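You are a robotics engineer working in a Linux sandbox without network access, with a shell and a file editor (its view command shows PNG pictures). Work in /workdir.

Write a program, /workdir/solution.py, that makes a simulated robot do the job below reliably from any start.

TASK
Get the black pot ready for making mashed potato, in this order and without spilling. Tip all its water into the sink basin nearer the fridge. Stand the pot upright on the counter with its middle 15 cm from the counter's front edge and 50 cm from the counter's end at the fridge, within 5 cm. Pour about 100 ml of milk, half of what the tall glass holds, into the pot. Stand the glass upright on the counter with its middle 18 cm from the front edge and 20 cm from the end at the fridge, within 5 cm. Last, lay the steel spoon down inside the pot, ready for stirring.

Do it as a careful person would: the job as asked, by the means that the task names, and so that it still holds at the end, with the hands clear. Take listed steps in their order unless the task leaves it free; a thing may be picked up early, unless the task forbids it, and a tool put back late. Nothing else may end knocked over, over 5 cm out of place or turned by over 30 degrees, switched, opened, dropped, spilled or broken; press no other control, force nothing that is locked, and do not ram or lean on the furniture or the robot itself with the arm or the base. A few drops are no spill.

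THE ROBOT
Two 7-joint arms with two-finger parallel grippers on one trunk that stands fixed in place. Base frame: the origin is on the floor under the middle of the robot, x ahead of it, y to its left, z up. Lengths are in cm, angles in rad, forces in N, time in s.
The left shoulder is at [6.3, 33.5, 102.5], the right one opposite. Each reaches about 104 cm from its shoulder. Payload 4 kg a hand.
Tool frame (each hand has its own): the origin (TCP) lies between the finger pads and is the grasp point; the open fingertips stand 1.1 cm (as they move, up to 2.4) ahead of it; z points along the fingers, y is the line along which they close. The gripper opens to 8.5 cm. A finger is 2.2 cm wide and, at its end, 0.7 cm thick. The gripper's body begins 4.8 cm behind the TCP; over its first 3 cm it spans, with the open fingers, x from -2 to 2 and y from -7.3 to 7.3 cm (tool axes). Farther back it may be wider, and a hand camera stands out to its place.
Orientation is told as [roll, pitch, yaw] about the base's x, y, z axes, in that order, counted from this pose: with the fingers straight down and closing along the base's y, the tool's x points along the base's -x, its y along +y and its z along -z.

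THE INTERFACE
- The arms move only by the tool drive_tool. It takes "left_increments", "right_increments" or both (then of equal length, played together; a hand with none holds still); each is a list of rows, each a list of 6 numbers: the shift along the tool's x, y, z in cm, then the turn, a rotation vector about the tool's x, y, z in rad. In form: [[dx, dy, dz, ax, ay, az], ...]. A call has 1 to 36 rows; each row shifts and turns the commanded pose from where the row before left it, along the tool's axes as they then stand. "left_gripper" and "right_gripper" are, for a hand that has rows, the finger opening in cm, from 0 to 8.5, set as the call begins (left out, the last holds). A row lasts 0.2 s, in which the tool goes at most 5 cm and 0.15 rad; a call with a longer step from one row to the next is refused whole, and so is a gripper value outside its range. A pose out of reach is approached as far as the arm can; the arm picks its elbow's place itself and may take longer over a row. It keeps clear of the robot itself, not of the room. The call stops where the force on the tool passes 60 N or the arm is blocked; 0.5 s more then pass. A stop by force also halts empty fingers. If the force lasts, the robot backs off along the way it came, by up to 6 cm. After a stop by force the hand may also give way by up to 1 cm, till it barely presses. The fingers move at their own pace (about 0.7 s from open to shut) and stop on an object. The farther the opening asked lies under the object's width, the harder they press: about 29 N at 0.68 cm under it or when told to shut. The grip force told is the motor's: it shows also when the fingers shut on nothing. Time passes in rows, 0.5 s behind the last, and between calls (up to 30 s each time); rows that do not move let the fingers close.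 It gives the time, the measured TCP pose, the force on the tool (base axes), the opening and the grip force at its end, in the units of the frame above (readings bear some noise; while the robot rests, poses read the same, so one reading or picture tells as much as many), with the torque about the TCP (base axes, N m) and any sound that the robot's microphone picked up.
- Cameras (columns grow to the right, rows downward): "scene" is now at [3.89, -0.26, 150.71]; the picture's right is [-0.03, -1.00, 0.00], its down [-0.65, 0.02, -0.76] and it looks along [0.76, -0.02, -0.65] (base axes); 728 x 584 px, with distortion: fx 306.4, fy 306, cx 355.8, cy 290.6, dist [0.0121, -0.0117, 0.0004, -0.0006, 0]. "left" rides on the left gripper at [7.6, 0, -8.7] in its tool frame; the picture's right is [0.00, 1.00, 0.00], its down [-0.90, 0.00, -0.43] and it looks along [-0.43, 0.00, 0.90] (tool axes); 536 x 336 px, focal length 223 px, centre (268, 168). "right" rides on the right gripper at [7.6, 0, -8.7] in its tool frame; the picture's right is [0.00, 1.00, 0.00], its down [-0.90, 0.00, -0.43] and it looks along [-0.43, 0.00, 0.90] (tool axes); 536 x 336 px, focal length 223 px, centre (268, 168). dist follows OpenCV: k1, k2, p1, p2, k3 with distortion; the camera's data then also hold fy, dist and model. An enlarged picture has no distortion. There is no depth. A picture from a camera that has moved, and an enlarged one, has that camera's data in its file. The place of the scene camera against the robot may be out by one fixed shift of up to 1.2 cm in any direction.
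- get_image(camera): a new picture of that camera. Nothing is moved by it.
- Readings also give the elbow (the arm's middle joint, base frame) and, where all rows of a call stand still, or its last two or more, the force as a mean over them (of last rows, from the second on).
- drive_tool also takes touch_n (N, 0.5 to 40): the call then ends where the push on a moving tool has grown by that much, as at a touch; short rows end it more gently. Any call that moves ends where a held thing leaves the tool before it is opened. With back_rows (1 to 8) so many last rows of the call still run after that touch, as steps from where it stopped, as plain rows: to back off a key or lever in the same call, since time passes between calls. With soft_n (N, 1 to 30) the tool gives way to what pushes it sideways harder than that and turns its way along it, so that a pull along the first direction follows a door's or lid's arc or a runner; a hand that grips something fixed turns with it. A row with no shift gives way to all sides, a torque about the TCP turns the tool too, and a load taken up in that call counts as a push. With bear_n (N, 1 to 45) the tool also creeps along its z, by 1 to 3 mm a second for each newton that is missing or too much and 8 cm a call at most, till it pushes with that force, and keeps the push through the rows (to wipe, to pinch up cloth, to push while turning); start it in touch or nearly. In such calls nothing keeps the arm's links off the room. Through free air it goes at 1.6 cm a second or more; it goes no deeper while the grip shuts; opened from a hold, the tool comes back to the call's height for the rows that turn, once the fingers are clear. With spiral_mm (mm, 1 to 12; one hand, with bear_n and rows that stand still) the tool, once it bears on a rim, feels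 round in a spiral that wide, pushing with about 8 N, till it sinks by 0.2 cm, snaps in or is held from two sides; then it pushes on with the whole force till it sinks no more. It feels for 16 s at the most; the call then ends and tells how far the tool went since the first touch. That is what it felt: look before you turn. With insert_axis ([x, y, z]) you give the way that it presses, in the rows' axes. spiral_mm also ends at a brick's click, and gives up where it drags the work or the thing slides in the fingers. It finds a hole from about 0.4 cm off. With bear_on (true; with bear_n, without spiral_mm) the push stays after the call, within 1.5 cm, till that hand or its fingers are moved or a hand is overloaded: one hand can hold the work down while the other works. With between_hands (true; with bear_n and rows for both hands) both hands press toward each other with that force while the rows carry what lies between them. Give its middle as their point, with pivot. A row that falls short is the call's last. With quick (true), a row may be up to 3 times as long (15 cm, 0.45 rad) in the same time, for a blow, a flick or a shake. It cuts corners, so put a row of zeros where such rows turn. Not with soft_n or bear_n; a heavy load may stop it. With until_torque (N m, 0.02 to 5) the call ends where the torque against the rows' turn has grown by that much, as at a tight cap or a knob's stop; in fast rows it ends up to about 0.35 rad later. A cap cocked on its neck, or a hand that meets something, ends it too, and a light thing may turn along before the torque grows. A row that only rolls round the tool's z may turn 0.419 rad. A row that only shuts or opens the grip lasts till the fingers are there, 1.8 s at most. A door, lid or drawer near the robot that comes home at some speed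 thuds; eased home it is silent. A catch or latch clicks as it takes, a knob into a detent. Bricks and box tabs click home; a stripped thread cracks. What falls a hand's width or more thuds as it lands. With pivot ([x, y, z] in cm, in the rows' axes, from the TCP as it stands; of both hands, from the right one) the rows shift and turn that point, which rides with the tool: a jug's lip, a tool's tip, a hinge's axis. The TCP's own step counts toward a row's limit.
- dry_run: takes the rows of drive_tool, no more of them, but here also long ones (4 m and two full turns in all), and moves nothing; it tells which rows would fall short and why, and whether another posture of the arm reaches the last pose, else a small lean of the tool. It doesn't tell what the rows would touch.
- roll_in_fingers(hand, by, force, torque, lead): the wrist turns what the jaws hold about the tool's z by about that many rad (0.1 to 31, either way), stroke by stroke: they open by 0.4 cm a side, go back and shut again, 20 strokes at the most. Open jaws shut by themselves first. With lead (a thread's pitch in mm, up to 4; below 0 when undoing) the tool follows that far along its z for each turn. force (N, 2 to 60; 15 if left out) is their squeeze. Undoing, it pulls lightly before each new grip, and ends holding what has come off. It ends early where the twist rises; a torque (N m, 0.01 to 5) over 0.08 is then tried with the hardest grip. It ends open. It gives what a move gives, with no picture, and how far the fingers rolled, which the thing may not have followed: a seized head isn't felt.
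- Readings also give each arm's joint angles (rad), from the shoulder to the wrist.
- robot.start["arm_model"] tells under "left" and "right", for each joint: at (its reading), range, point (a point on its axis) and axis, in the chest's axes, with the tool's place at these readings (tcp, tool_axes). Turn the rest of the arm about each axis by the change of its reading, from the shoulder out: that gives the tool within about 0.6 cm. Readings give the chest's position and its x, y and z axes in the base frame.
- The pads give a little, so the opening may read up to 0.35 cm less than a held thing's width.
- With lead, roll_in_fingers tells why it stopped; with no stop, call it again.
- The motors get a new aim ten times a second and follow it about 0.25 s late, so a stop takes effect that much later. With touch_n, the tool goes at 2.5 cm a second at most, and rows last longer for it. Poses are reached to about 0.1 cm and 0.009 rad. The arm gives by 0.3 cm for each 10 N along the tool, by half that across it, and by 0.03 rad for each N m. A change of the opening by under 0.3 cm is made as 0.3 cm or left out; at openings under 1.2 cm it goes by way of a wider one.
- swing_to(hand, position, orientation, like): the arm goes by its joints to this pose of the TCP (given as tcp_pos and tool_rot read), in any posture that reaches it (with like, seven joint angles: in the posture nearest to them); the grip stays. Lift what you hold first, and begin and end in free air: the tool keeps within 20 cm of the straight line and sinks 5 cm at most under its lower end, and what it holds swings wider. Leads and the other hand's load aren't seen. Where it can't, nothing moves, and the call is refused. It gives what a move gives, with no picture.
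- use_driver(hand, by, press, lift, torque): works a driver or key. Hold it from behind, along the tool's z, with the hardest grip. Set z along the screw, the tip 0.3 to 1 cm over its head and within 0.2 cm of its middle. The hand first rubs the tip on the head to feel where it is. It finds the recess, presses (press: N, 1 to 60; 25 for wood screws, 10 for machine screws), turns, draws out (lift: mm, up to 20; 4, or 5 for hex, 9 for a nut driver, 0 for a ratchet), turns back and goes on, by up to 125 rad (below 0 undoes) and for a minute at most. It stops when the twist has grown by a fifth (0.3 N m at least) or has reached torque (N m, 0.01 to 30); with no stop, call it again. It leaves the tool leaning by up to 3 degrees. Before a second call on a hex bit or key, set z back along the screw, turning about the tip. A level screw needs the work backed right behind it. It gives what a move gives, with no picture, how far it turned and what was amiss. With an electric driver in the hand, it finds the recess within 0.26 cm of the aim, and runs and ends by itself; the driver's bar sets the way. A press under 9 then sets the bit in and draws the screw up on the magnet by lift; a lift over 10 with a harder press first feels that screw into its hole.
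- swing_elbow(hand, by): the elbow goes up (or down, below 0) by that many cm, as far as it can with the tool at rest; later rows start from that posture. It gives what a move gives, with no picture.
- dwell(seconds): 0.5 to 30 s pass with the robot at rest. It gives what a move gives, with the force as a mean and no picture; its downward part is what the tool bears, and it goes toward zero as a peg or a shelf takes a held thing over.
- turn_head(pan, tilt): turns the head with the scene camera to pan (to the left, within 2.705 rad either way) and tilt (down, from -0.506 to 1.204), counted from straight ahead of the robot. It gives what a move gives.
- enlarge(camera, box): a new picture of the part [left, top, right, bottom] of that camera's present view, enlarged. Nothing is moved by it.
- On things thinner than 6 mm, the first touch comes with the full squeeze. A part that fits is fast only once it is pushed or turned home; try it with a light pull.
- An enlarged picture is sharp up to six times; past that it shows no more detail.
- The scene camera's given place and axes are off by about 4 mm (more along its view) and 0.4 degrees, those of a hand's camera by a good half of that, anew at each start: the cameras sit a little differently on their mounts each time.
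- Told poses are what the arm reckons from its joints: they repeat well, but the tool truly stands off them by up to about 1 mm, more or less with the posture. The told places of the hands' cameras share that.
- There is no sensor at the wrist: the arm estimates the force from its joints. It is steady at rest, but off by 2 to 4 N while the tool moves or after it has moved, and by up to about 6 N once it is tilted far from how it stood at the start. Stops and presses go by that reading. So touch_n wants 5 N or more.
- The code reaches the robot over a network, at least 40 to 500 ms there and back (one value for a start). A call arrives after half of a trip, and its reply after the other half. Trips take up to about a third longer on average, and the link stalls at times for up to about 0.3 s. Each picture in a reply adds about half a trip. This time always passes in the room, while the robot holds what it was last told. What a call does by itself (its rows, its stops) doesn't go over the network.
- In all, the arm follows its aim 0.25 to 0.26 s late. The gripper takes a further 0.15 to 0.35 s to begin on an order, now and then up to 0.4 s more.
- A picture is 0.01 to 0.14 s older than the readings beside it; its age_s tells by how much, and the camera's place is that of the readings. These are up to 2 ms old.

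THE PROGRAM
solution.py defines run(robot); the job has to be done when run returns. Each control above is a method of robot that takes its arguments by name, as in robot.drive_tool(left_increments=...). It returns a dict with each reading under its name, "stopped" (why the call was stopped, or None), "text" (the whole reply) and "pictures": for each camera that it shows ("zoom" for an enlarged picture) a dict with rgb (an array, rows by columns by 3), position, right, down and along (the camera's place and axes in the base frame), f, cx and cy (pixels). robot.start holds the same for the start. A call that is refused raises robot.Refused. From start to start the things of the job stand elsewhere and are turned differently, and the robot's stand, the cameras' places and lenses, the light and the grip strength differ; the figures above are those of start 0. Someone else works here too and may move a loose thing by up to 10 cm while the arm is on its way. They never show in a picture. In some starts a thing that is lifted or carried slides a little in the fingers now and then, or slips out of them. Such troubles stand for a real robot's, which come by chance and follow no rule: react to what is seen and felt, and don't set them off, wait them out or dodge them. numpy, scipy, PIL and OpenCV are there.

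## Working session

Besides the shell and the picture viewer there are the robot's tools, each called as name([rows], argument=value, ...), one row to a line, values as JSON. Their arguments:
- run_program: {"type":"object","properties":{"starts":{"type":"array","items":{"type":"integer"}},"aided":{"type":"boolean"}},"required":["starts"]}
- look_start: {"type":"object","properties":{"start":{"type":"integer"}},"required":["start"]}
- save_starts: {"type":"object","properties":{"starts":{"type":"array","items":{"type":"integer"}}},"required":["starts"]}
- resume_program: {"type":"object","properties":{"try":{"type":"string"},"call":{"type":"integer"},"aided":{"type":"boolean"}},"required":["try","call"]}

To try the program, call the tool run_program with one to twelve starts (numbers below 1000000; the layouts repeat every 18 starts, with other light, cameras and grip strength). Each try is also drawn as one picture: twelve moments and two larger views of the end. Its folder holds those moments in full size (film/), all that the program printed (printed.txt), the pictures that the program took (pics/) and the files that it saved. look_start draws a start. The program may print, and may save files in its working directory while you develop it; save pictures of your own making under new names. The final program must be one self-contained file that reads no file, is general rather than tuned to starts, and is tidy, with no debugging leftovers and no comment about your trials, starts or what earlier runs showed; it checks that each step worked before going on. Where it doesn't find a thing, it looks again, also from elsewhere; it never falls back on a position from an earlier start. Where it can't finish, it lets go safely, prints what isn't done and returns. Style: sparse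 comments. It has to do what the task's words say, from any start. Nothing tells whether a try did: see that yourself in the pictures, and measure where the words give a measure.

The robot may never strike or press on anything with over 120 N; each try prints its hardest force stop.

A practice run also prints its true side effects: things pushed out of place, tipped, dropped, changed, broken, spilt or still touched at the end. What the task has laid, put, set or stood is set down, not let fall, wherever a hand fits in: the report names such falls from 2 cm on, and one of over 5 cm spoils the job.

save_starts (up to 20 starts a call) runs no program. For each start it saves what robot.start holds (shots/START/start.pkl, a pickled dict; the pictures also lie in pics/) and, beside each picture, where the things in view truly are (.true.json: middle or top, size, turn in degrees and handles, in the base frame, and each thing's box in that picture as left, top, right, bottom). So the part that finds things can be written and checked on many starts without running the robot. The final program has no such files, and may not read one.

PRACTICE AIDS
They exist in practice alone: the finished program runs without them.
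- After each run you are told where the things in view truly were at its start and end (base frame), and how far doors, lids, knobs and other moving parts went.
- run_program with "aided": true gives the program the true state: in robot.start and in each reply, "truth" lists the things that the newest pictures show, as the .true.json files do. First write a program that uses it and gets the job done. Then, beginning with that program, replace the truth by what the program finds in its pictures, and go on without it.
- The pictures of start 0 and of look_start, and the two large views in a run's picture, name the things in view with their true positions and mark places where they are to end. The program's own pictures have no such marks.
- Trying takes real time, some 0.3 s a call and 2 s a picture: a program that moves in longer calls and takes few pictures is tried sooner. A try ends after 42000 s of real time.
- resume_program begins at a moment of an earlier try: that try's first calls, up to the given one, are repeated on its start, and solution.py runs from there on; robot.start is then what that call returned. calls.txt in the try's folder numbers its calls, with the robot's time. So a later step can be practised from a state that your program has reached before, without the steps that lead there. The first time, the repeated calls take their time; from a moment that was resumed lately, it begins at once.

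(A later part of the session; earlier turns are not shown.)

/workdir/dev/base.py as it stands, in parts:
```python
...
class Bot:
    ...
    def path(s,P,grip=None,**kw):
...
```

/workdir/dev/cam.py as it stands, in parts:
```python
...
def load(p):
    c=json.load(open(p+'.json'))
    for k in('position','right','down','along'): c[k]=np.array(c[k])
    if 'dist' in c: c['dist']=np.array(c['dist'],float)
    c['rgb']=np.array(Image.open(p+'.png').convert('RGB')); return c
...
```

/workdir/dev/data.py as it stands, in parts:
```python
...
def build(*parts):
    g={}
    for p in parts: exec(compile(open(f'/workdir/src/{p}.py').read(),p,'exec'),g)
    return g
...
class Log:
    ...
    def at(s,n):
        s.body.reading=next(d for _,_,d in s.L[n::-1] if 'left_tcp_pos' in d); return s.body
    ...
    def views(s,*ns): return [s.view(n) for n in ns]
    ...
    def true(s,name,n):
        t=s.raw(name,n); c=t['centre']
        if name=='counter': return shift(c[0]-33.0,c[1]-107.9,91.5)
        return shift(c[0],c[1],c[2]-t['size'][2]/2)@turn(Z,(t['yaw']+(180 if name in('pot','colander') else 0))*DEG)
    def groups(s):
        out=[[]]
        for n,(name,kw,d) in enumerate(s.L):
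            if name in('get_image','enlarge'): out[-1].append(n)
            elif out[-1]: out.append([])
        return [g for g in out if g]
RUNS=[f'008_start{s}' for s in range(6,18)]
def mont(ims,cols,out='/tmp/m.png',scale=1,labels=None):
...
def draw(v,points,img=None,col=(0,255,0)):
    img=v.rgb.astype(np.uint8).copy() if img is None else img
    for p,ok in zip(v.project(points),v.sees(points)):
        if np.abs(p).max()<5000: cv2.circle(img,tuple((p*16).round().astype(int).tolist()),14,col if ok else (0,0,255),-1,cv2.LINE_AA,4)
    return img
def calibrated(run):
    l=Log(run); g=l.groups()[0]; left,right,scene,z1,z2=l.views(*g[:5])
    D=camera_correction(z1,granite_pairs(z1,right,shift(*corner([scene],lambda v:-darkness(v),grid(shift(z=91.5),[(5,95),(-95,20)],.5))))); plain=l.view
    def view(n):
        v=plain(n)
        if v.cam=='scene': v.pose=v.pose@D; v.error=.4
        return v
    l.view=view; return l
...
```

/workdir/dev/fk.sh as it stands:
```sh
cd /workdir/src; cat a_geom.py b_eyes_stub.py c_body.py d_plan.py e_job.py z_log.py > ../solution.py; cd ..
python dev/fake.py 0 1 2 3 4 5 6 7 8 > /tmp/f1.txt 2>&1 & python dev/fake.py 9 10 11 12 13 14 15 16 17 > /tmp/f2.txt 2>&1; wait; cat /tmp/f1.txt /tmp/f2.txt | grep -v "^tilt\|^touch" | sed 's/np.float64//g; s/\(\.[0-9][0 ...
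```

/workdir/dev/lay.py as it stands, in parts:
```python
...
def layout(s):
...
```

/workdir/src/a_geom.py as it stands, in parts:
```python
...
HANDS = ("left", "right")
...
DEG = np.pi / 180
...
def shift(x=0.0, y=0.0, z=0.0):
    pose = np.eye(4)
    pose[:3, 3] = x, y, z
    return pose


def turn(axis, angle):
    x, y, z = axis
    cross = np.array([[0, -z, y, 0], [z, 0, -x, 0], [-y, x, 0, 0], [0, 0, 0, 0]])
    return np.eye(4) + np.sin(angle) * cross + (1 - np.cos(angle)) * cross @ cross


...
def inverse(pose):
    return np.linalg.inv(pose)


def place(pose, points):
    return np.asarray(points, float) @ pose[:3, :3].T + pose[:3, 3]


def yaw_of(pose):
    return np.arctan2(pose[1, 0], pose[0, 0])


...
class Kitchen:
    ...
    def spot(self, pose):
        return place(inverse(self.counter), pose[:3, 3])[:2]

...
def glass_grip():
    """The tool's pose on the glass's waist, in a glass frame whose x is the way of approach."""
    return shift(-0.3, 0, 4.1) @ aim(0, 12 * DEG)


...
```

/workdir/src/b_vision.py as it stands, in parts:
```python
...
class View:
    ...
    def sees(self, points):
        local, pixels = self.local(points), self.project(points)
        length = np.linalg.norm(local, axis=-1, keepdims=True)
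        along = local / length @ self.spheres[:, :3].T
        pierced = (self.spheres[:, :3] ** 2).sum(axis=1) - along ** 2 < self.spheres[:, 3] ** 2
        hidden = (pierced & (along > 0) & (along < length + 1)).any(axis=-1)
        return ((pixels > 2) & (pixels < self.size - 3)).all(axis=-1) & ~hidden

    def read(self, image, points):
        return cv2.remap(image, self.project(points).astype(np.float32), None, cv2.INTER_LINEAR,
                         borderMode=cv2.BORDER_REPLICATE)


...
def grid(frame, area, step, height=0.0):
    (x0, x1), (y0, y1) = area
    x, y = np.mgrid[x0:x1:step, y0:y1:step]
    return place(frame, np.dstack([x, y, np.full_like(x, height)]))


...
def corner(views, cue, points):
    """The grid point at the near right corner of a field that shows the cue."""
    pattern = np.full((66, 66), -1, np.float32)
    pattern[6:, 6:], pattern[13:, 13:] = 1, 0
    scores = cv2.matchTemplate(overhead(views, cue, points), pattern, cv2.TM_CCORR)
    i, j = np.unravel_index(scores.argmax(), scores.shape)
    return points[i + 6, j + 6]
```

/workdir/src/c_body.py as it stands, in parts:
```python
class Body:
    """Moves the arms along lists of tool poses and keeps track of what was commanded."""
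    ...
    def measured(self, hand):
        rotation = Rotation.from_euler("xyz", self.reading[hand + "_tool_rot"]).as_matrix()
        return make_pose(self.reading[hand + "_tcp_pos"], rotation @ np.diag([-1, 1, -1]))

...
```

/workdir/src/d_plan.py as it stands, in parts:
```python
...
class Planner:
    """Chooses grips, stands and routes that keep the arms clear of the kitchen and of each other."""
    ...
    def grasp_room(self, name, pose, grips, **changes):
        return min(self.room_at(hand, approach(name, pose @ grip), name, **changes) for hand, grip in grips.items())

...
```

View /tmp/m.png

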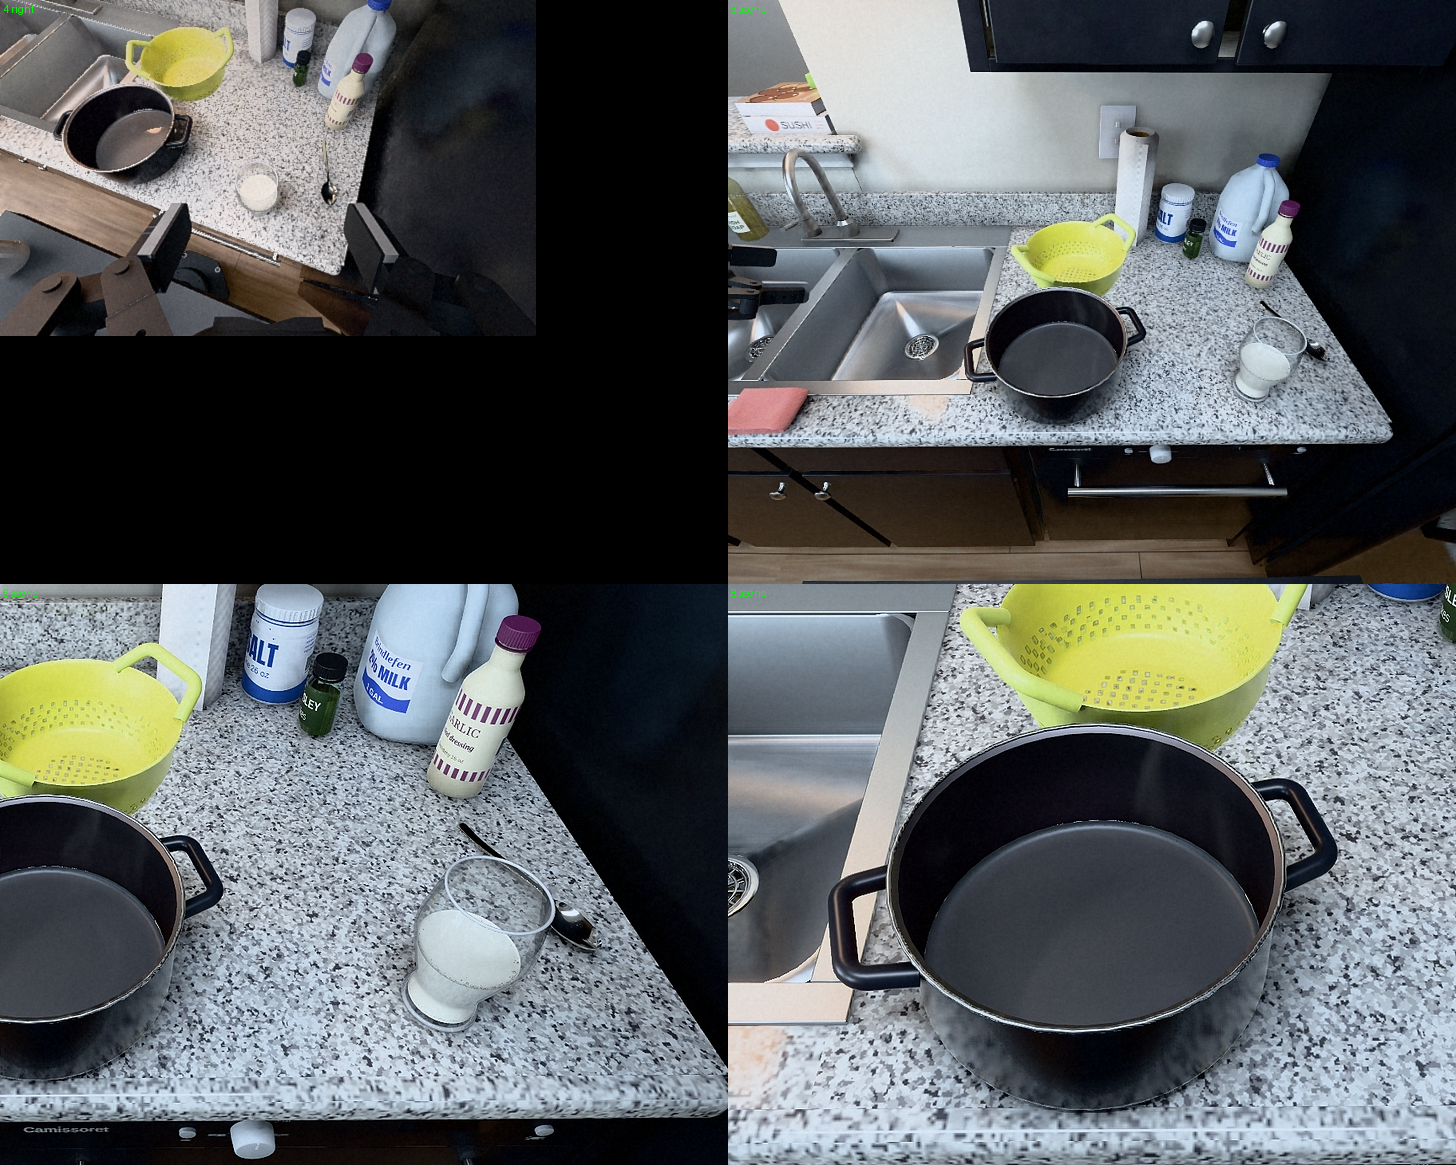

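```bash
cd /workdir; grep -n "blocked" runs/008_start6/printed.txt | head -3; awk 'NR>=1' runs/008_start6/printed.txt | grep -v "NOTE\|enlarge\|get_image" | sed -n '/room for the hand at the glass/,+40p' | head -48 | cut -c1-220
```

```text
165:72 drive_tool t 120.6 rt 1304 14 STOP stopped in row 14 (left hand): the arm was blocked; the commanded pose is now the measured one
168:   NOTE stopped in row 14 (left hand): the arm was blocked; the commanded pose is now the measured one
170:Trouble while trying to pour the milk into the pot: stopped in row 14 (left hand): the arm was blocked; the commanded pose is now the measured one
room for the hand at the glass 6.583904338687896
59 swing_to t 97.5 rt 1259 0 
      l [45.66, 13.38, 126.07] F [-3.9, 2.1, 4.3] w 8.53 0.2 q [1.06, -0.18, -0.05, 2.16, -1.55, -1.07, 1.2]
60 drive_tool t 102.4 rt 1268 16 
      l [60.72, -34.99, 109.7] F [-2.0, 4.0, 4.1] w 8.53 0.0 q [1.14, 0.98, -0.07, 0.91, -1.52, -0.88, 1.33]
64 drive_tool t 105.9 rt 1276 6 
      l [60.64, -35.02, 100.68] F [-2.0, 1.7, 2.7] w 8.53 0.2 q [1.16, 1.09, -0.02, 0.98, -1.4, -0.88, 1.09]
65 drive_tool t 107.5 rt 1278 4 
      l [60.68, -35.08, 95.78] F [-0.3, 2.0, 6.1] w 8.53 0.0 q [1.17, 1.16, 0.02, 0.99, -1.37, -0.87, 0.99]
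   TRUE spoon [47.4, -39.2, 92.9] 72.0 15
69 drive_tool t 110.0 rt 1285 1 
      l [60.67, -35.07, 95.73] F [0.0, 1.8, 6.3] w 8.53 0.1 q [1.17, 1.16, 0.02, 0.99, -1.38, -0.87, 1.0]
70 drive_tool t 114.7 rt 1292 15 
      l [67.4, -37.08, 95.72] F [-1.2, 3.9, 3.5] w 8.53 0.1 q [1.08, 1.3, -0.02, 0.66, -1.46, -0.8, 1.23]
   TRUE spoon [46.5, -39.0, 92.4] 64.0 17
71 drive_tool t 116.9 rt 1297 5 
      l [67.41, -37.04, 95.68] F [-1.2, 4.1, 4.0] w 6.55 32.1 q [1.08, 1.3, -0.02, 0.66, -1.46, -0.8, 1.23]
   TRUE tall glass [67.7, -37.2, 99.0] 73.0 0
72 drive_tool t 120.6 rt 1304 14 STOP stopped in row 14 (left hand): the arm was blocked; the commanded pose is now the measured one
      l [67.49, -37.02, 96.07] F [-3.0, 5.2, -1.1] w 6.53 30.8 q [1.05, 1.3, -0.16, 0.55, -1.58, -0.84, 1.57]
   TRUE tall glass [68.0, -37.5, 99.3] 73.0 8
Trouble while trying to pour the milk into the pot: stopped in row 14 (left hand): the arm was blocked; the commanded pose is now the measured one
73 drive_tool t 122.5 rt 1307 1 
      l [67.39, -37.01, 96.06] F [-3.5, 4.1, -1.3] w 6.53 31.0 q [1.05, 1.3, -0.16, 0.55, -1.58, -0.84, 1.58]
   TRUE tall glass [67.9, -37.6, 99.3] 73.0 8
74 drive_tool t 124.2 rt 1311 4 
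      l [67.34, -36.92, 95.71] F [-2.3, 4.2, -1.3] w 6.53 31.8 q [1.07, 1.29, -0.06, 0.67, -1.44, -0.81, 1.25]
   TRUE tall glass [67.6, -37.1, 99.0] 73.0 1
75 drive_tool t 127.9 rt 1318 16 STOP stopped in row 15 (left hand): the force on the tool changed by as much as was asked; the commanded pose now lies on the row's line, as far along as the tool got
      l [67.35, -37.05, 95.66] F [-2.2, 3.4, 3.0] w 6.53 30.4 q [1.07, 1.3, -0.06, 0.67, -1.43, -0.81, 1.23]
   TRUE tall glass [67.6, -37.2, 99.0] 73.0 0
76 drive_tool t 131.1 rt 1323 5 
      l [67.36, -37.07, 95.45] F [-1.5, 3.8, 3.7] w 8.53 0.0 q [1.07, 1.3, -0.06, 0.67, -1.42, -0.81, 1.22]
77 drive_tool t 134.9 rt 1329 15 
      l [60.57, -34.98, 109.45] F [1.0, 2.6, 3.8] w 8.53 0.1 q [1.12, 0.99, -0.11, 0.91, -1.49, -0.9, 1.32]
   TRUE spoon [48.9, -39.7, 92.4] 93.0 17
78 drive_tool t 139.1 rt 1335 16 
      l [45.72, 13.62, 125.76] F [-2.0, 3.4, 1.4] w 8.53 0.0 q [1.04, -0.18, -0.06, 2.18, -1.53, -1.05, 1.17]
79 swing_to t 147.1 rt 1347 0 
      l [33.93, 31.71, 125.75] F [0.8, 3.9, 3.6] w 8.53 0.0 q [-0.02, -0.47, 0.53, 1.89, -0.69, 1.35, 1.28]
room for the hand at the glass 6.678804637199866
room for the hand at the glass 6.777385835844839
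113 swing_to t 216.5 rt 1472 0 
      l [45.71, 13.42, 126.14] F [-2.3, 2.8, 2.2] w 8.53 0.1 q [1.02, -0.18, -0.08, 2.16, -1.55, -1.05, 1.2]
114 drive_tool t 220.8 rt 1479 16 
      l [60.58, -35.26, 109.51] F [0.1, 2.7, 3.0] w 8.53 0.2 q [1.14, 0.99, -0.07, 0.89, -1.53, -0.89, 1.34]
118 drive_tool t 224.4 rt 1485 6 
      l [60.49, -35.28, 100.56] F [-3.1, 1.9, 4.6] w 8.53 0.0 q [1.17, 1.09, 0.01, 0.97, -1.44, -0.87, 1.1]
```

```bash
cd /workdir; cat > /tmp/a.py <<'E'
import sys,time; sys.path.insert(0,'dev')
from data import *
BASIN=(44,38.6)
def basin_curves(pose):
    a,b=BASIN
    sides=[((0,3),(0,b-3)),((a,3),(a,b-3)),((3,0),(a-3,0)),((3,b),(a-3,b)),((-2.5,-2),(-2.5,25)),((0,-3.2),(a,-3.2))]
    return [(place(pose,np.linspace((*p,0),(*q,0),120)),edge) for p,q in sides]
ims=[]
for run in RUNS:
    l=calibrated(run); g=l.groups()[0]; left,right,scene,z1,z2=l.views(*g[:5]); C=l.true('counter',g[2])
    p=corner([left,z2],smoothness,grid(C,[(-1,55),(45,130)],.5)); t=time.time()
    res=[]
    for o in product((0,-3),repeat=2):
        P=shift(*p)@shift(*o)
        a,v=fit([left,z2],lambda v:basin_curves(P@shift(*v)),[2,2],1.2)
        res.append((round(a,2),place(inverse(C)@P,(*v,0))[:2]))
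    print(run,place(inverse(C),p)[:2],res,round(time.time()-t,2))
    if len(ims)<4:
        for v in(left,z2): ims.append(draw(v,np.vstack([c for c,_ in basin_curves(C@shift(10.2,75.5))])[::4]))
mont(ims,2)
E
python /tmp/a.py | sed 's/np.float64//g; s/array//g'
```

```text
008_start6 [14. 79.] [((0.06), ([11.53, 76.41])), ((0.06), ([11.37, 76.31])), ((0.06), ([11.29, 76.37])), ((0.06), ([11.3 , 76.31]))] 0.76
008_start7 [ 9.  79.5] [((0.1), ([11.23, 76.96])), ((0.1), ([11.23, 76.9 ])), ((0.07), ([ 8.13, 76.87])), ((0.05), ([10.9, 76.9]))] 0.75
008_start8 [ 9.  79.5] [((0.11), ([11.46, 78.79])), ((0.06), ([11.42, 76.82])), ((0.11), ([11.4 , 78.79])), ((0.05), ([11.36, 76.82]))] 0.74
008_start9 [ 9. 74.] [((0.1), ([11.24, 76.46])), ((0.14), ([10.84, 73.13])), ((0.1), ([11.18, 76.46])), ((0.14), ([10.78, 73.13]))] 0.76
008_start10 [14.  79.5] [((0.37), ([12.18, 78.71])), ((0.06), ([11.52, 76.62])), ((0.36), ([12.1 , 78.71])), ((0.06), ([11.1 , 76.62]))] 0.77
008_start11 [13.5 79.5] [((0.1), ([11.67, 78.63])), ((0.05), ([11.43, 76.53])), ((0.1), ([11.6 , 78.63])), ((0.05), ([11.36, 76.53]))] 0.74
008_start12 [ 8.5 79.5] [((0.15), ([11.74, 78.43])), ((0.05), ([11.26, 76.43])), ((0.15), ([11.67, 78.43])), ((0.05), ([11.19, 76.43]))] 0.75
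008_start13 [ 9.  79.5] [((0.28), ([11.39, 78.47])), ((0.06), ([11.22, 76.5 ])), ((0.27), ([11.33, 78.46])), ((0.06), ([11.17, 76.5 ]))] 0.77
008_start14 [13.  79.5] [((0.25), ([11.73, 78.82])), ((0.27), ([11.74, 76.62])), ((0.24), ([11.66, 78.82])), ((0.26), ([11.68, 76.62]))] 0.77
008_start15 [ 9.  78.5] [((0.06), ([10.91, 76.21])), ((0.06), ([10.91, 76.14])), ((0.11), ([ 8.14, 76.24])), ((0.11), ([ 8.14, 76.18]))] 0.79
008_start16 [13.  79.5] [((0.11), ([11.49, 78.51])), ((0.04), ([11.01, 76.34])), ((0.11), ([11.42, 78.51])), ((0.04), ([10.78, 76.37]))] 0.79
008_start17 [ 9. 79.] [((0.04), ([11.66, 76.53])), ((0.04), ([11.65, 76.47])), ((0.09), ([ 8.49, 76.46])), ((0.04), ([11.59, 76.47]))] 0.79
```

View /tmp/m.png

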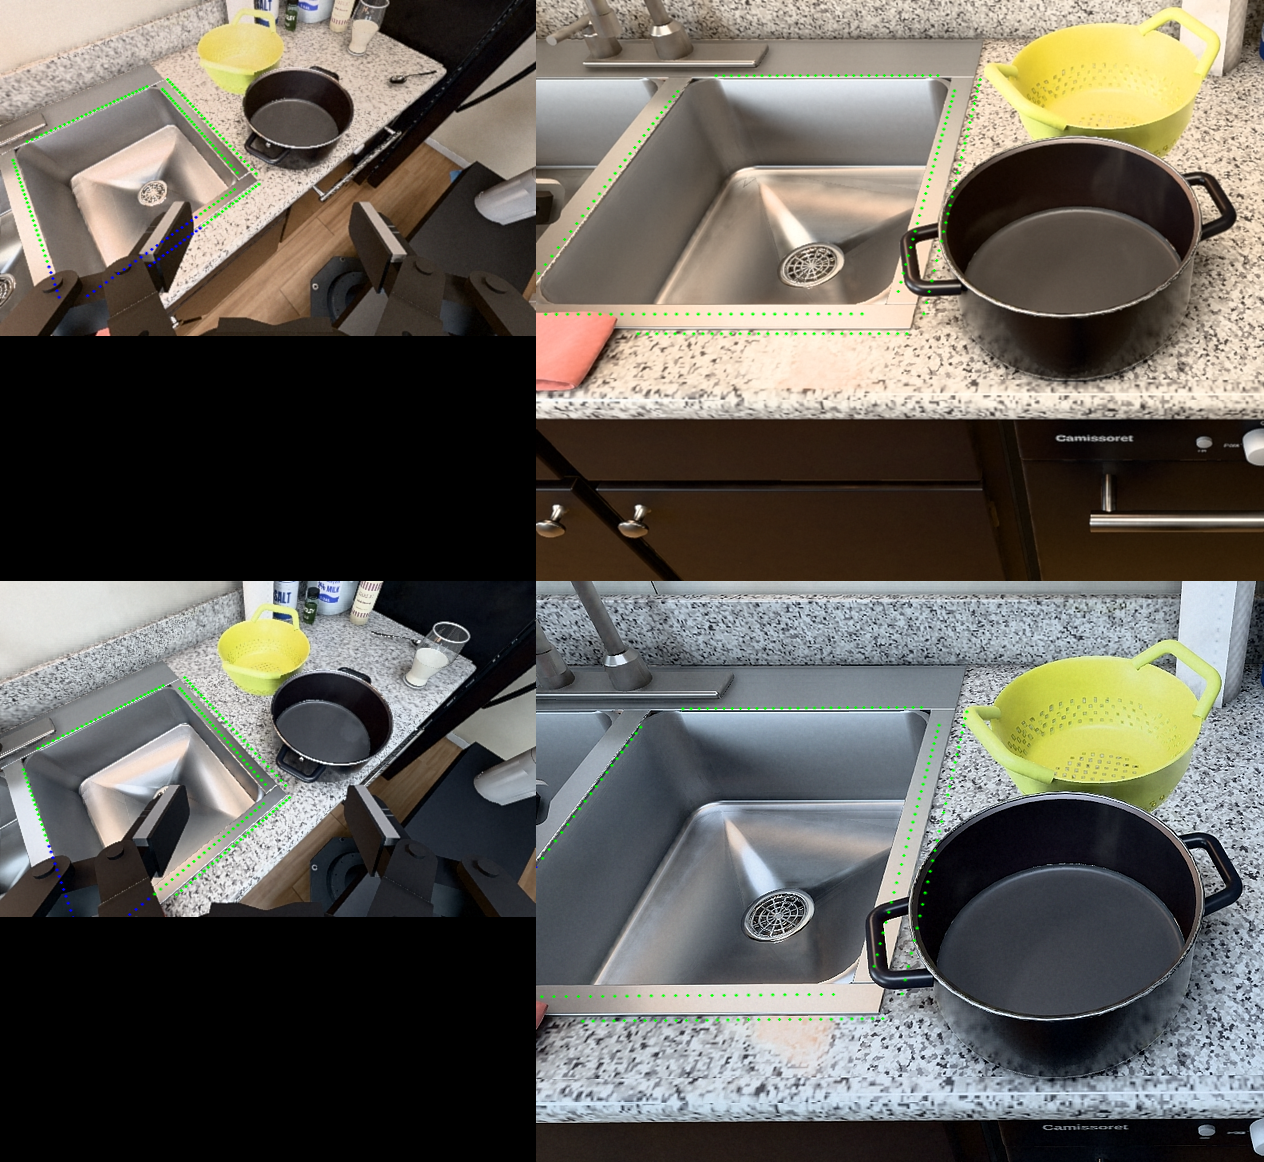

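```bash
cd /workdir; cat > /tmp/a.py <<'E'
import sys,time; sys.path.insert(0,'dev')
from data import *
a,b=44,38.6
sides=[((0,3),(0,b-3)),((a,3),(a,b-3)),((20,0),(a-3,0)),((3,b),(a-3,b))]
prof={}
for run in RUNS:
    l=calibrated(run); g=l.groups()[0]; left,right,scene,z1,z2=l.views(*g[:5]); C=l.true('counter',g[2])@shift(10.2,75.5)
    for k,(p,q) in enumerate(sides):
        for nm,v in(('left',left),('zoom',z2)):
            base=np.linspace((*p,0),(*q,0),120); d=X if p[0]==q[0] else Y
            pts=place(C,base[:,None]+d*ACROSS[:,None]); s=v.read(v.rgb,pts)[v.sees(place(C,base))].mean(axis=(0,2)); e=np.abs(np.roll(s,2)-np.roll(s,-2)); e[:3]=e[-3:]=0
            pk=[i for i in np.argsort(-e) if e[i]==e[max(i-8,0):i+9].max()][:2]
            prof.setdefault((k,nm),[]).append(sorted((round(ACROSS[i],1),int(e[i])) for i in pk))
for k,v in prof.items(): print(k,v)
E
python /tmp/a.py | sed 's/np.float64//g; s/array//g; s/[()]//g'
```

```text
0, 'left' [[-1.6, 25, 1.1, 10], [-1.9, 54, 1.0, 9], [-1.6, 43, 2.9, 6], [-2.8, 16, -1.8, 76], [-1.5, 74, 1.2, 41], [-2.8, 12, -1.8, 62], [-2.5, 10, -1.2, 44], [-2.8, 5, -1.8, 26], [-1.4, 26, 1.2, 7], [-2.0, 61, 1.0, 14], [-3.4, 21, -2.2, 83], [-2.6, 10, -1.3, 37]]
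0, 'zoom' [[-1.8, 52, 1.2, 70], [-1.9, 121, 1.2, 94], [-1.9, 85, 1.2, 86], [-2.2, 87, 0.8, 104], [-1.6, 82, 1.5, 87], [-1.6, 72, 1.5, 75], [-2.2, 89, 0.8, 99], [-1.8, 120, 1.2, 100], [-1.9, 91, 1.1, 89], [-1.8, 119, 1.1, 101], [-1.7, 78, 1.4, 93], [-1.9, 87, 1.1, 88]]
1, 'left' [[-1.3, 11, -0.1, 19], [-0.6, 36, -0.2, 35], [-0.5, 13, 0.6, 30], [0.4, 47, 0.9, 43], [-0.6, 59, 2.9, 11], [-0.9, 19, -0.2, 43], [-0.2, 29, 0.2, 31], [-0.4, 18, 0.2, 19], [0.3, 11, 1.0, 16], [-1.8, 24, -1.2, 42], [-1.4, 44, 1.8, 10], [-1.2, 15, 0.0, 28]]
1, 'zoom' [[-0.6, 58, -0.1, 39], [-0.8, 108, 3.4, 12], [-0.8, 65, -0.3, 58], [-1.5, 125, 2.0, 17], [-1.0, 80, 3.5, 9], [-0.0, 68, 3.5, 8], [-1.6, 138, -1.1, 118], [-0.0, 103, 3.4, 16], [-1.4, 130, -0.7, 89], [-1.8, 101, 2.1, 19], [-0.6, 82, 2.9, 13], [-1.5, 100, 2.4, 15]]
2, 'left' [[-2.4, 12, 0.8, 34], [-1.9, 24, 1.3, 40], [1.1, 39, 3.9, 14], [-2.2, 20, 1.0, 46], [-2.2, 14, 1.0, 62], [-2.4, 24, 0.8, 46], [-2.5, 22, 0.7, 38], [-2.4, 14, 0.9, 28], [-2.2, 11, 1.1, 29], [-2.2, 19, 0.9, 51], [-2.4, 18, 0.8, 57], [-2.3, 20, 0.9, 38]]
2, 'zoom' [[-2.2, 45, 0.9, 56], [-1.5, 60, 1.6, 75], [-1.6, 58, 1.5, 57], [-2.4, 62, 0.7, 69], [-1.9, 58, 1.2, 65], [-1.5, 43, 1.6, 56], [-1.9, 55, 1.1, 61], [-1.8, 62, 1.2, 72], [-1.9, 59, 1.2, 67], [-2.9, 54, 0.1, 68], [-1.8, 52, 1.2, 60], [-2.1, 53, 0.9, 67]]
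3, 'left' [[-0.7, 60, 2.8, 56], [-0.1, 78, 3.4, 83], [-0.1, 78, 3.4, 72], [0.2, 96, 3.6, 87], [-0.7, 95, 2.7, 94], [-0.5, 80, 2.9, 87], [-0.9, 77, 2.6, 78], [-0.6, 69, 2.9, 65], [0.1, 57, 3.7, 54], [-0.9, 103, 2.5, 6], [-0.9, 100, 2.4, 104], [-0.8, 72, 2.7, 72]]
3, 'zoom' [[-0.7, 73, 2.9, 38], [0.4, 89, 3.9, 14], [-0.1, 77, 3.4, 27], [-1.3, 100, 2.2, 36], [-0.3, 85, 3.3, 26], [0.2, 65, 3.8, 34], [-0.6, 79, 3.0, 43], [0.1, 91, 3.7, 35], [-0.6, 80, 3.0, 31], [-2.0, 76, 1.6, 29], [-0.3, 72, 3.2, 25], [-0.9, 81, 2.6, 29]]
```

```bash
cd /workdir; cat > /tmp/a.py <<'E'
import sys,time; sys.path.insert(0,'dev')
from data import *
def basin_curves(pose):
    a,b=42,37
    sides=[((0,3),(0,b-3)),((a,3),(a,b-3)),((3,0),(a-3,0)),((3,b),(a-3,b)),((-3,0),(-3,25)),((0,-3),(a,-3))]
    return [(place(pose,np.linspace((*p,0),(*q,0),120)),edge) for p,q in sides]
for run in RUNS:
    l=calibrated(run); g=l.groups()[0]; left,right,scene,z1,z2=l.views(*g[:5]); C=l.true('counter',g[2])
    p=corner([left,z2],smoothness,grid(C,[(-1,55),(45,130)],.5)); t=time.time()
    res=[]
    for o in product((2,-2),repeat=2):
        P=shift(*p)@shift(*o)
        a,v=fit([left,z2],lambda v:basin_curves(P@shift(*v)),[2,2],1.2)
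        res.append((round(a,2),place(inverse(C)@P,(*v,0))[:2]))
    print(run,place(inverse(C),p)[:2],res,round(time.time()-t,2))
E
python /tmp/a.py | sed 's/np.float64//g; s/array//g; s/[()]//g'
```

```text
008_start6 [14. 79.] [0.58, [11.26, 79.39], 0.77, [11.65, 76.31], 0.58, [11.16, 79.39], 0.77, [11.54, 76.31]] 0.76
008_start7 [ 9.  79.5] [0.57, [11.06, 79.93], 0.82, [11.12, 76.83], 0.56, [10.98, 79.93], 0.82, [11.04, 76.82]] 0.75
008_start8 [ 9.  79.5] [0.5, [11.23, 79.8 ], 0.78, [11.6 , 76.78], 0.5, [11.15, 79.81], 0.78, [11.52, 76.78]] 0.75
008_start9 [ 9. 74.] [0.86, [11.35, 76.56], 0.05, [11.44, 73.31], 0.86, [11.27, 76.56], 0.67, [11.38, 74.25]] 0.79
008_start10 [14.  79.5] [0.6, [11.55, 79.59], 0.84, [11.73, 76.51], 0.61, [11.45, 79.59], 0.84, [11.64, 76.51]] 0.75
008_start11 [13.5 79.5] [0.63, [11.42, 79.61], 0.85, [11.56, 76.5 ], 0.63, [11.33, 79.61], 0.85, [11.46, 76.5 ]] 0.76
008_start12 [ 8.5 79.5] [0.57, [11.52, 79.44], 0.82, [11.48, 76.26], 0.58, [11.43, 79.43], 0.82, [11.33, 76.25]] 0.72
008_start13 [ 9.  79.5] [0.47, [11.24, 79.6 ], 0.75, [11.28, 76.43], 0.47, [11.16, 79.6 ], 0.75, [11.2 , 76.43]] 0.71
008_start14 [13.  79.5] [0.45, [11.42, 79.83], 0.75, [11.62, 76.78], 0.46, [11.32, 79.83], 0.75, [11.53, 76.78]] 0.71
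008_start15 [ 9.  78.5] [0.07, [11.22, 79.25], 0.78, [11.52, 76.16], 0.07, [11.13, 79.25], 0.78, [11.43, 76.15]] 0.7
008_start16 [13.  79.5] [0.63, [11.06, 79.41], 0.86, [11.44, 76.37], 0.63, [10.97, 79.41], 0.86, [11.35, 76.37]] 0.71
008_start17 [ 9. 79.] [0.61, [11.52, 79.47], 0.78, [11.72, 76.4 ], 0.61, [11.43, 79.47], 0.78, [11.64, 76.4 ]] 0.72
```

```bash
cd /workdir; cat > /tmp/t.py <<'E'
import sys,time; sys.path.insert(0,'dev')
from data import *
for run in('007_start3','007_start5','008_start14'):
    l=Log(run); print(run)
    for g in l.groups(): print([(n,l.L[n][1]['camera'][0]+('z' if l.L[n][0]=='enlarge' else '')) for n in g], l.L[g[0]][2].get('t'),l.L[g[-1]][2].get('t'))
E
python /tmp/t.py | sed "s/[(),']//g"; cat dev/lay.py
```

```text
007_start3
[3 l 4 r 5 s 6 sz 7 sz 8 sz 9 sz 10 sz] None None
[12 l 13 r 14 sz] None None
[19 l] None None
[22 l] None None
[26 l 27 r 28 sz] None None
[30 l 31 r 32 sz] None None
[42 sz 43 sz 44 rz] None None
[47 lz 48 rz] None None
[50 lz 51 rz] None None
[54 l 55 rz] None None
[59 l 60 rz 61 sz] None None
[64 sz] None None
[66 rz] None None
[69 l 70 rz 71 sz] None None
[74 sz] None None
[76 rz] None None
[79 l 80 rz 81 sz] None None
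[87 l 88 rz] None None
[92 sz 93 rz 94 sz 95 rz] None None
[97 rz] None None
[100 sz 101 r] None None
[107 r] None None
[111 sz 112 lz 113 r] None None
[119 r] None None
[121 sz] None None
007_start5
[4 l 5 r 6 s 7 sz 8 sz 9 sz 10 sz 11 sz] None None
[13 l 14 r 15 sz] None None
[20 l] None None
[23 l] None None
[27 l 28 r 29 sz] None None
[31 l 32 r 33 sz] None None
[43 sz 44 sz 45 rz] None None
[48 lz 49 rz] None None
[51 lz 52 rz] None None
[55 l 56 rz] None None
[60 l 61 rz 62 sz] None None
[65 sz] None None
[67 rz] None None
[70 l 71 rz 72 sz] None None
[75 sz] None None
[77 rz] None None
[80 l 81 rz 82 sz] None None
[88 lz 89 rz] None None
[93 sz 94 rz 95 sz 96 rz] None None
[98 rz] None None
[101 sz 102 r] None None
[108 r] None None
[112 sz 113 lz 114 r] None None
[120 r] None None
[122 sz] None None
008_start14
[4 l 5 r 6 s 7 sz 8 sz 9 sz 10 lz 11 sz 12 rz 13 sz 14 rz 15 sz 16 rz 17 sz 18 lz] None None
[20 sz 21 r 22 l] None None
[24 sz 25 r 26 l] None None
[32 l 33 r] None None
[38 l 39 r] None None
[42 l 43 r 44 sz 45 r] None None
[52 sz 53 lz 54 sz 55 rz 56 sz 57 lz 58 sz 59 rz] None None
[62 sz 63 rz 64 lz] None None
[67 sz 68 rz 69 lz] None None
[74 l 75 rz 76 sz 77 sz 78 rz 79 l] None None
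[81 l 82 rz 83 sz] None None
[85 l 86 rz 87 sz] None None
[91 l 92 rz 93 sz] None None
[96 l 97 rz 98 sz] None None
[105 sz 106 rz 107 sz 108 lz 109 sz 110 rz] None None
[112 sz 113 rz] None None
[116 sz 117 r] None None
[123 lz 124 r 125 sz 126 sz 127 r 128 lz] None None
[130 lz 131 r 132 sz] None None
[138 lz 139 rz 140 sz] None None
[142 sz 143 lz 144 sz 145 rz] None None
import sys,json,pickle; sys.path.insert(0,'/workdir/src')
from a_geom import *
np.set_printoptions(precision=1,suppress=True,linewidth=220)
def truth(s):
    T={}
    for c in['scene','left','right']:
        for t in json.load(open(f'/workdir/shots/{s%18}/pics/000_{c}.true.json'))['things']: T[t['name']]=t
    return T
def layout(s):
    T=truth(s); c=T['sink counter']['centre']
    K=Kitchen(shift(c[0]-33.0,c[1]-107.9,91.5))
    for n,m in(('pot','black pot'),('glass','tall glass'),('spoon','spoon')):
        K.things[n]=shift(*T[m]['centre'][:2],91.5)@turn(Z,(T[m]['yaw']+(180 if n=='pot' else 0))*DEG)
    K.things['colander']=K.at(38.2,54.5,0,32*DEG)
    st=pickle.load(open(f'/workdir/shots/{s%18}/start.pkl','rb'))
    return K,{h:Arm(st,h) for h in HANDS}
```

```bash
cd /workdir; cat > /tmp/t.py <<'E'
import sys,time; sys.path.insert(0,'dev')
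from data import *
a,b,c=Log('007_start3'),Log('007_start5'),Log('008_start14')
vs=a.views(119,121)+b.views(120,122)+c.views(13,14)+c.views(131,132)
mont([cv2.resize(v.rgb,(480,int(480*v.rgb.shape[0]/v.rgb.shape[1]))) for v in vs],4,scale=.85)
B=c.at(5)
for h in HANDS:
    P=B.measured(h); print(h,P)
E
python /tmp/t.py
```

```text
left [[  0.44  -0.64   0.63  33.89]
 [ -0.36  -0.76  -0.54  31.75]
 [  0.83   0.01  -0.56 125.71]
 [  0.     0.     0.     1.  ]]
right [[  0.61   0.34   0.72  30.  ]
 [  0.22  -0.94   0.26 -37.11]
 [  0.76  -0.    -0.65 132.72]
 [  0.     0.     0.     1.  ]]
```

View /tmp/m.png

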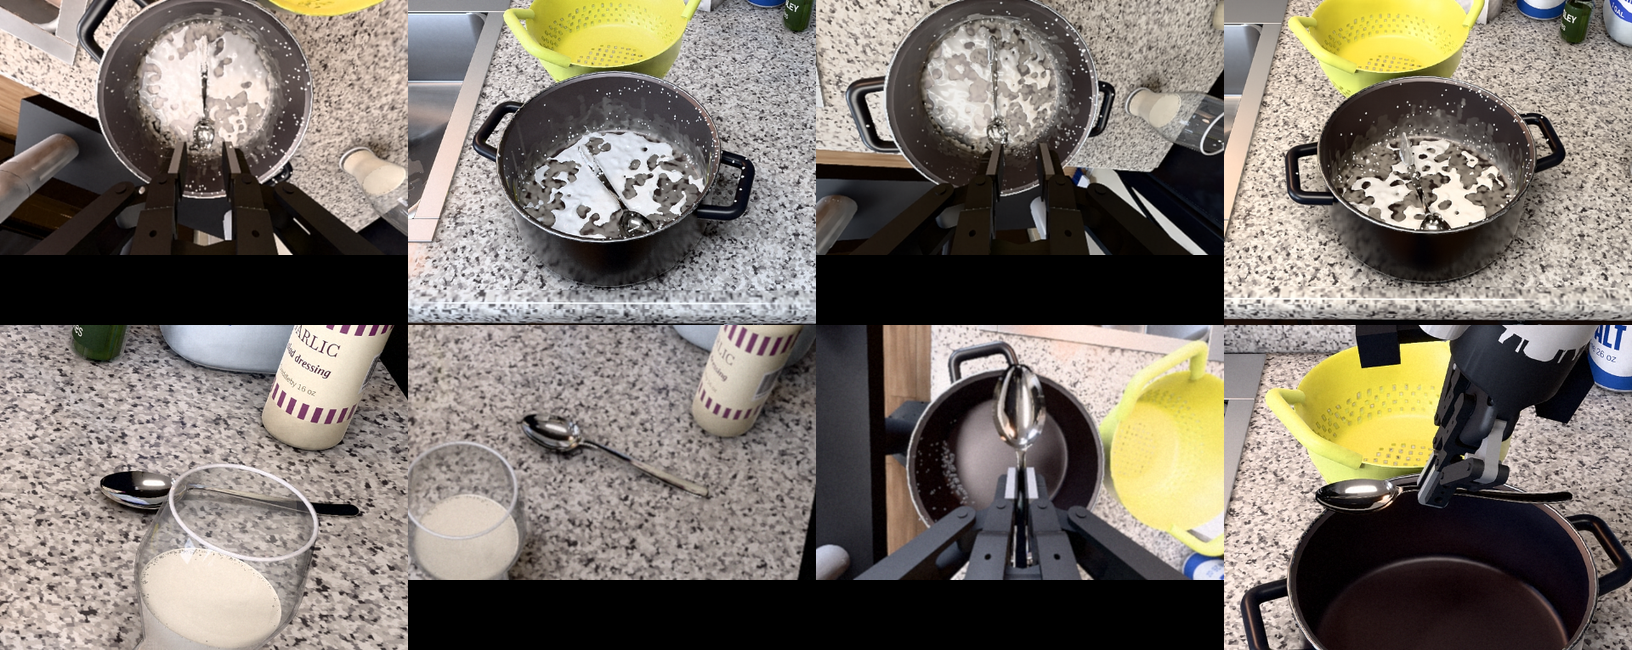

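```bash
cd /workdir; cat > /tmp/t.py <<'E'
import sys,time,types; sys.path.insert(0,'dev')
import lay,pickle
from data import *
G=build('a_geom','b_vision','c_body','d_plan'); globals().update({k:v for k,v in G.items() if not k.startswith('__')})
for n in range(18):
    K,A=lay.layout(n); g=K.things['glass']
    print(n,K.counter[:2,3],'glass',K.spot(g),'reach %.1f'%np.hypot(*(g[:2,3]-(6.3,33.5))),'spoon',K.spot(K.things['spoon']),int(yaw_of(K.things['spoon'])/DEG),'pot',K.spot(K.things['pot']),int(yaw_of(K.things['pot'])/DEG))
for n in(6,0,4):
  K,A=lay.layout(n); b=Body(types.SimpleNamespace(start=pickle.load(open(f'shots/{n}/start.pkl','rb')))); P=Planner(b); P.kitchen=K; K.things['pot']=K.at(14,51.5)
  for h in HANDS:
    print('layout',n,h)
    for x in range(36,3,-4):
        row=[]
        for y in range(32,3,-4):
            g=K.at(x,y); r,hd=max((P.grasp_room('glass',g,{h:turn(Z,hd*DEG)@glass_grip()},spoon=None),hd) for hd in range(-60,61,6))
            row.append('%5.1f/%3d'%(r,hd) if r>-5 else '    -    ')
        print('%3d'%x,*row)
E
python /tmp/t.py
```

```text
0 [ 37.1 -53. ] glass [21.9 26.7] reach 79.7 spoon [18.6  6. ] -168 pot [13.5 57.5] 17
1 [ 37.1 -53. ] glass [ 6.1 28.2] reach 69.0 spoon [17.5  5.6] -151 pot [13.5 57.5] 17
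2 [ 42.1 -53. ] glass [29.  25.8] reach 88.8 spoon [9.5 5. ] 159 pot [13.5 57.5] 17
3 [ 32.1 -48. ] glass [22.4 28.3] reach 71.8 spoon [21.7  5.7] -162 pot [13.5 57.5] 17
4 [ 32.1 -53. ] glass [35.2 21.3] reach 89.3 spoon [23.7  7.9] -10 pot [13.5 57.5] 17
5 [ 37.1 -53. ] glass [ 8.  24.8] reach 72.9 spoon [13.4  3.5] -179 pot [13.5 57.5] 17
6 [ 42.1 -53. ] glass [25.6 15.9] reach 93.6 spoon [ 5.3 13.8] 71 pot [13.5 57.5] 17
7 [ 32.1 -53. ] glass [ 9.4 22.1] reach 73.4 spoon [23.1  8.9] -162 pot [13.5 57.5] 17
8 [ 32.1 -53. ] glass [ 9.7 29.7] reach 67.0 spoon [11.5  9.7] 4 pot [13.5 57.5] 17
9 [ 37.1 -53. ] glass [31.1 24.3] reach 87.8 spoon [19.6  6. ] 177 pot [13.5 57.5] 17
10 [ 42.1 -53. ] glass [ 8.9 22.9] reach 77.7 spoon [15.8  5.2] 13 pot [13.5 57.5] 17
11 [ 37.1 -53. ] glass [ 4.8 29.7] reach 67.0 spoon [20.1  5.8] -36 pot [13.5 57.5] 17
12 [ 37.1 -53. ] glass [25.2 26. ] reach 82.4 spoon [ 8.5 10.3] 93 pot [13.5 57.5] 17
13 [ 32.1 -53. ] glass [26.8 27.3] reach 79.2 spoon [8.2 5.5] 146 pot [13.5 57.5] 17
14 [ 37.1 -53. ] glass [13.4 26.8] reach 74.3 spoon [29.9 18.7] 86 pot [13.5 57.5] 17
15 [ 32.1 -48. ] glass [15.  28.9] reach 66.6 spoon [18.3  8. ] -7 pot [13.5 57.5] 17
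16 [ 37.1 -53. ] glass [28.  23.9] reach 85.9 spoon [15.9  2.5] 7 pot [13.5 57.5] 17
17 [ 37.1 -53. ] glass [ 4.6 22.4] reach 73.2 spoon [9.  3.8] 158 pot [13.5 57.5] 17
layout 6 left
 36   0.4/  6   1.9/  0   3.6/ -6   1.1/-18   0.5/-24     -         -         -    
 32  -0.5/ 12   1.7/  6   2.7/ -6   4.0/-12   4.0/-18   1.9/-30     -         -    
 28  -1.1/  6   0.9/  6   3.7/  0   6.6/ -6   7.6/-18   5.3/-24   3.9/-36     -    
 24  -0.5/ 18   2.1/ 12   4.9/  6   6.5/ -6   7.8/-12   7.6/-24   7.0/-36   3.6/-48
 20   0.4/ 18   2.2/ 12   4.9/  6   5.6/ -6   7.5/-18   7.5/-24   7.3/-42   3.9/-54
 16   1.6/ 18   1.8/ 12   3.4/-12   5.6/-18   6.9/-30   7.3/-30   7.3/-42   4.2/-60
 12   1.5/  0   2.2/ -6   3.8/-18   5.3/-30   7.0/-36   7.1/-42   7.2/-42   4.3/-60
  8   1.6/-12   2.9/-24   4.5/-30   6.1/-36   6.9/-42   7.0/-48   7.1/-48   4.3/-60
  4   2.8/-30   4.7/-36   5.9/-42   6.8/-48   6.9/-48   6.9/-54   7.0/-54   4.3/-60
layout 6 right
 36   4.8/ 30   5.7/ 18   4.3/  0   1.4/-12   0.5/-24   0.9/-30  -0.5/  0  -0.5/  0
 32   4.3/ 42   6.5/ 30   5.8/ 12   4.0/-12   4.0/-18   3.1/-12   2.6/  0   1.2/-18
 28   3.1/ 42   5.0/ 30   6.2/ 24   5.6/ 18   6.0/-24   5.3/-24   4.7/-24   3.3/-42
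 24   1.9/ 42   3.6/ 30   3.6/ 24   2.5/ 18   5.1/-30   6.2/-36   6.6/-36   3.6/-48
 20   2.0/ 42   2.9/ 36   1.7/ 30   2.1/-24   4.1/-36   6.4/-42   6.4/-42   3.9/-54
 16   2.4/ 42   0.6/ 42   1.0/-24   2.6/-30   4.0/-42   6.5/-48   6.6/-48   4.2/-60
 12   0.9/ 48   1.3/-24   2.7/-30   3.8/-36   4.8/-48   6.6/-54   6.6/-54   4.3/-60
  8   1.0/-24   2.4/-30   4.1/-36   5.0/-42   6.1/-54   6.7/-60   6.6/-60   4.3/-60
  4   2.8/-30   4.7/-36   5.5/-48   6.7/-54   6.7/-60   6.3/-60   4.2/-60   2.5/-60
layout 0 left
 36   1.0/ 12   2.9/  6   4.3/  0   1.4/-12   0.5/-24   0.9/-30  -2.6/-42     -    
 32   0.6/ 18   3.0/ 12   4.2/  0   4.0/-12   4.0/-18   2.3/-24   0.3/-30     -    
 28  -0.4/ 18   2.2/ 12   4.9/  6   6.6/ -6   7.6/-18   5.8/-18   4.3/-30   3.3/-42
 24  -0.5/ 18   2.1/ 12   4.2/  6   5.3/-12   6.9/-18   7.5/-24   7.0/-36   3.6/-48
 20   1.1/ 24   2.3/ 18   2.4/ -6   4.5/-18   5.9/-24   7.2/-36   7.3/-42   3.9/-54
 16  -0.3/ 24   1.3/ -6   2.3/-18   4.3/-24   5.5/-36   7.1/-42   7.2/-42   4.2/-60
 12   0.3/-12   1.6/-18   2.7/-30   4.1/-36   6.2/-42   7.0/-48   7.1/-48   4.3/-60
  8   0.7/-24   2.0/-36   3.5/-42   5.1/-42   6.6/-48   6.9/-54   7.0/-54   4.3/-60
  4   1.9/-42   3.5/-42   5.5/-48   6.7/-54   6.8/-60   6.9/-60   7.0/-60   4.3/-60
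layout 0 right
 36   4.8/ 30   5.7/ 18   4.3/  0   1.4/-12   0.5/-24   0.9/-30  -0.5/  0  -0.5/  0
 32   4.3/ 42   6.5/ 30   4.4/ 24   3.3/-18   3.9/-18   2.7/-18   2.6/  0   1.2/-18
 28   3.1/ 42   4.1/ 30   2.8/ 24   2.4/-24   3.3/-30   4.1/-30   4.0/-36   3.3/-42
 24   1.9/ 42   2.4/ 36   0.9/ 30   1.4/-30   3.4/-36   3.9/-36   5.4/-42   3.6/-48
 20   2.0/ 42  -0.4/ 42  -0.9/-30   1.8/-30   3.2/-42   4.3/-42   5.5/-48   3.9/-54
 16  -0.2/ 48  -1.1/-24  -0.3/-30   2.1/-36   4.0/-42   5.1/-48   5.7/-54   4.2/-60
 12  -0.6/-24   0.9/-30   1.7/-36   2.9/-42   4.8/-48   5.6/-54   5.2/-60   4.3/-60
  8   1.0/-24   2.1/-30   3.5/-42   4.5/-48   5.0/-54   5.6/-60   3.4/-60   1.6/-60
  4   1.9/-42   3.4/-42   5.5/-48   5.5/-54   5.4/-60   2.6/-60  -1.4/ 30  -1.8/ 18
layout 4 left
 36   2.2/ 18   4.2/ 12   4.3/  0   1.4/-12   0.5/-24   0.9/-30  -1.0/-30  -2.6/-48
 32   0.6/ 18   3.0/ 12   5.5/  6   4.0/-12   4.0/-18   2.7/-18   0.7/-24  -0.1/-36
 28  -0.4/ 18   2.2/ 12   3.5/  0   5.1/-12   6.4/-18   5.3/-24   4.7/-24   3.3/-42
 24   0.8/ 24   1.3/ 18   1.5/ -6   3.7/-18   5.4/-24   6.3/-30   7.0/-36   3.6/-48
 20  -1.3/  0  -0.6/ -6   1.6/-12   3.1/-24   4.9/-30   6.4/-42   6.9/-42   3.9/-54
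 16  -0.7/  0   0.0/-12   1.0/-24   3.0/-30   4.2/-36   6.5/-48   7.0/-48   4.2/-60
 12  -0.6/-24   0.9/-30   1.7/-36   2.9/-42   4.8/-48   6.5/-54   6.9/-54   4.3/-60
  8   0.2/-36   1.6/-42   2.9/-48   3.9/-48   5.9/-54   6.6/-60   6.8/-60   4.3/-60
  4   1.0/-48   2.2/-54   4.5/-54   5.4/-60   5.8/-60   5.2/-60   4.4/-60   3.9/-60
layout 4 right
 36   4.8/ 30   4.8/ 30   2.3/ 18   1.4/-12   0.5/-24   0.9/-30  -0.5/  0  -0.5/  0
 32   4.3/ 42   3.4/ 36   2.2/ 30   1.1/ 24   1.8/-24   1.9/-30   0.3/-30  -0.0/-36
 28   3.1/ 42   1.9/ 36   0.3/ 30   0.4/-30   1.7/-30   3.0/-36   2.8/-42   3.2/-42
 24   1.1/ 48  -0.9/ 42  -0.9/-30   0.5/-36   2.3/-36   3.2/-42   2.3/-48   3.1/-48
 20  -0.8/ 48  -1.3/-24  -0.9/-30   0.6/-36   3.2/-42   3.7/-48   2.4/-54   3.5/-54
 16  -2.2/-24  -1.3/-30  -1.1/-48   0.8/-42   2.8/-48   3.5/-54   2.7/-54   4.0/-60
 12  -0.6/-24   0.9/-30   0.4/-42   1.9/-48   3.3/-54   3.4/-60   2.5/-60  -3.1/ 18
  8   0.2/-36   1.6/-42   2.9/-48   3.4/-54   4.7/-60   1.9/-60  -2.9/ 30  -2.2/ 18
  4   0.6/-48   2.2/-54   3.8/-54   5.4/-60   2.4/-60  -0.4/ 36  -1.4/ 30  -2.3/ 24
```

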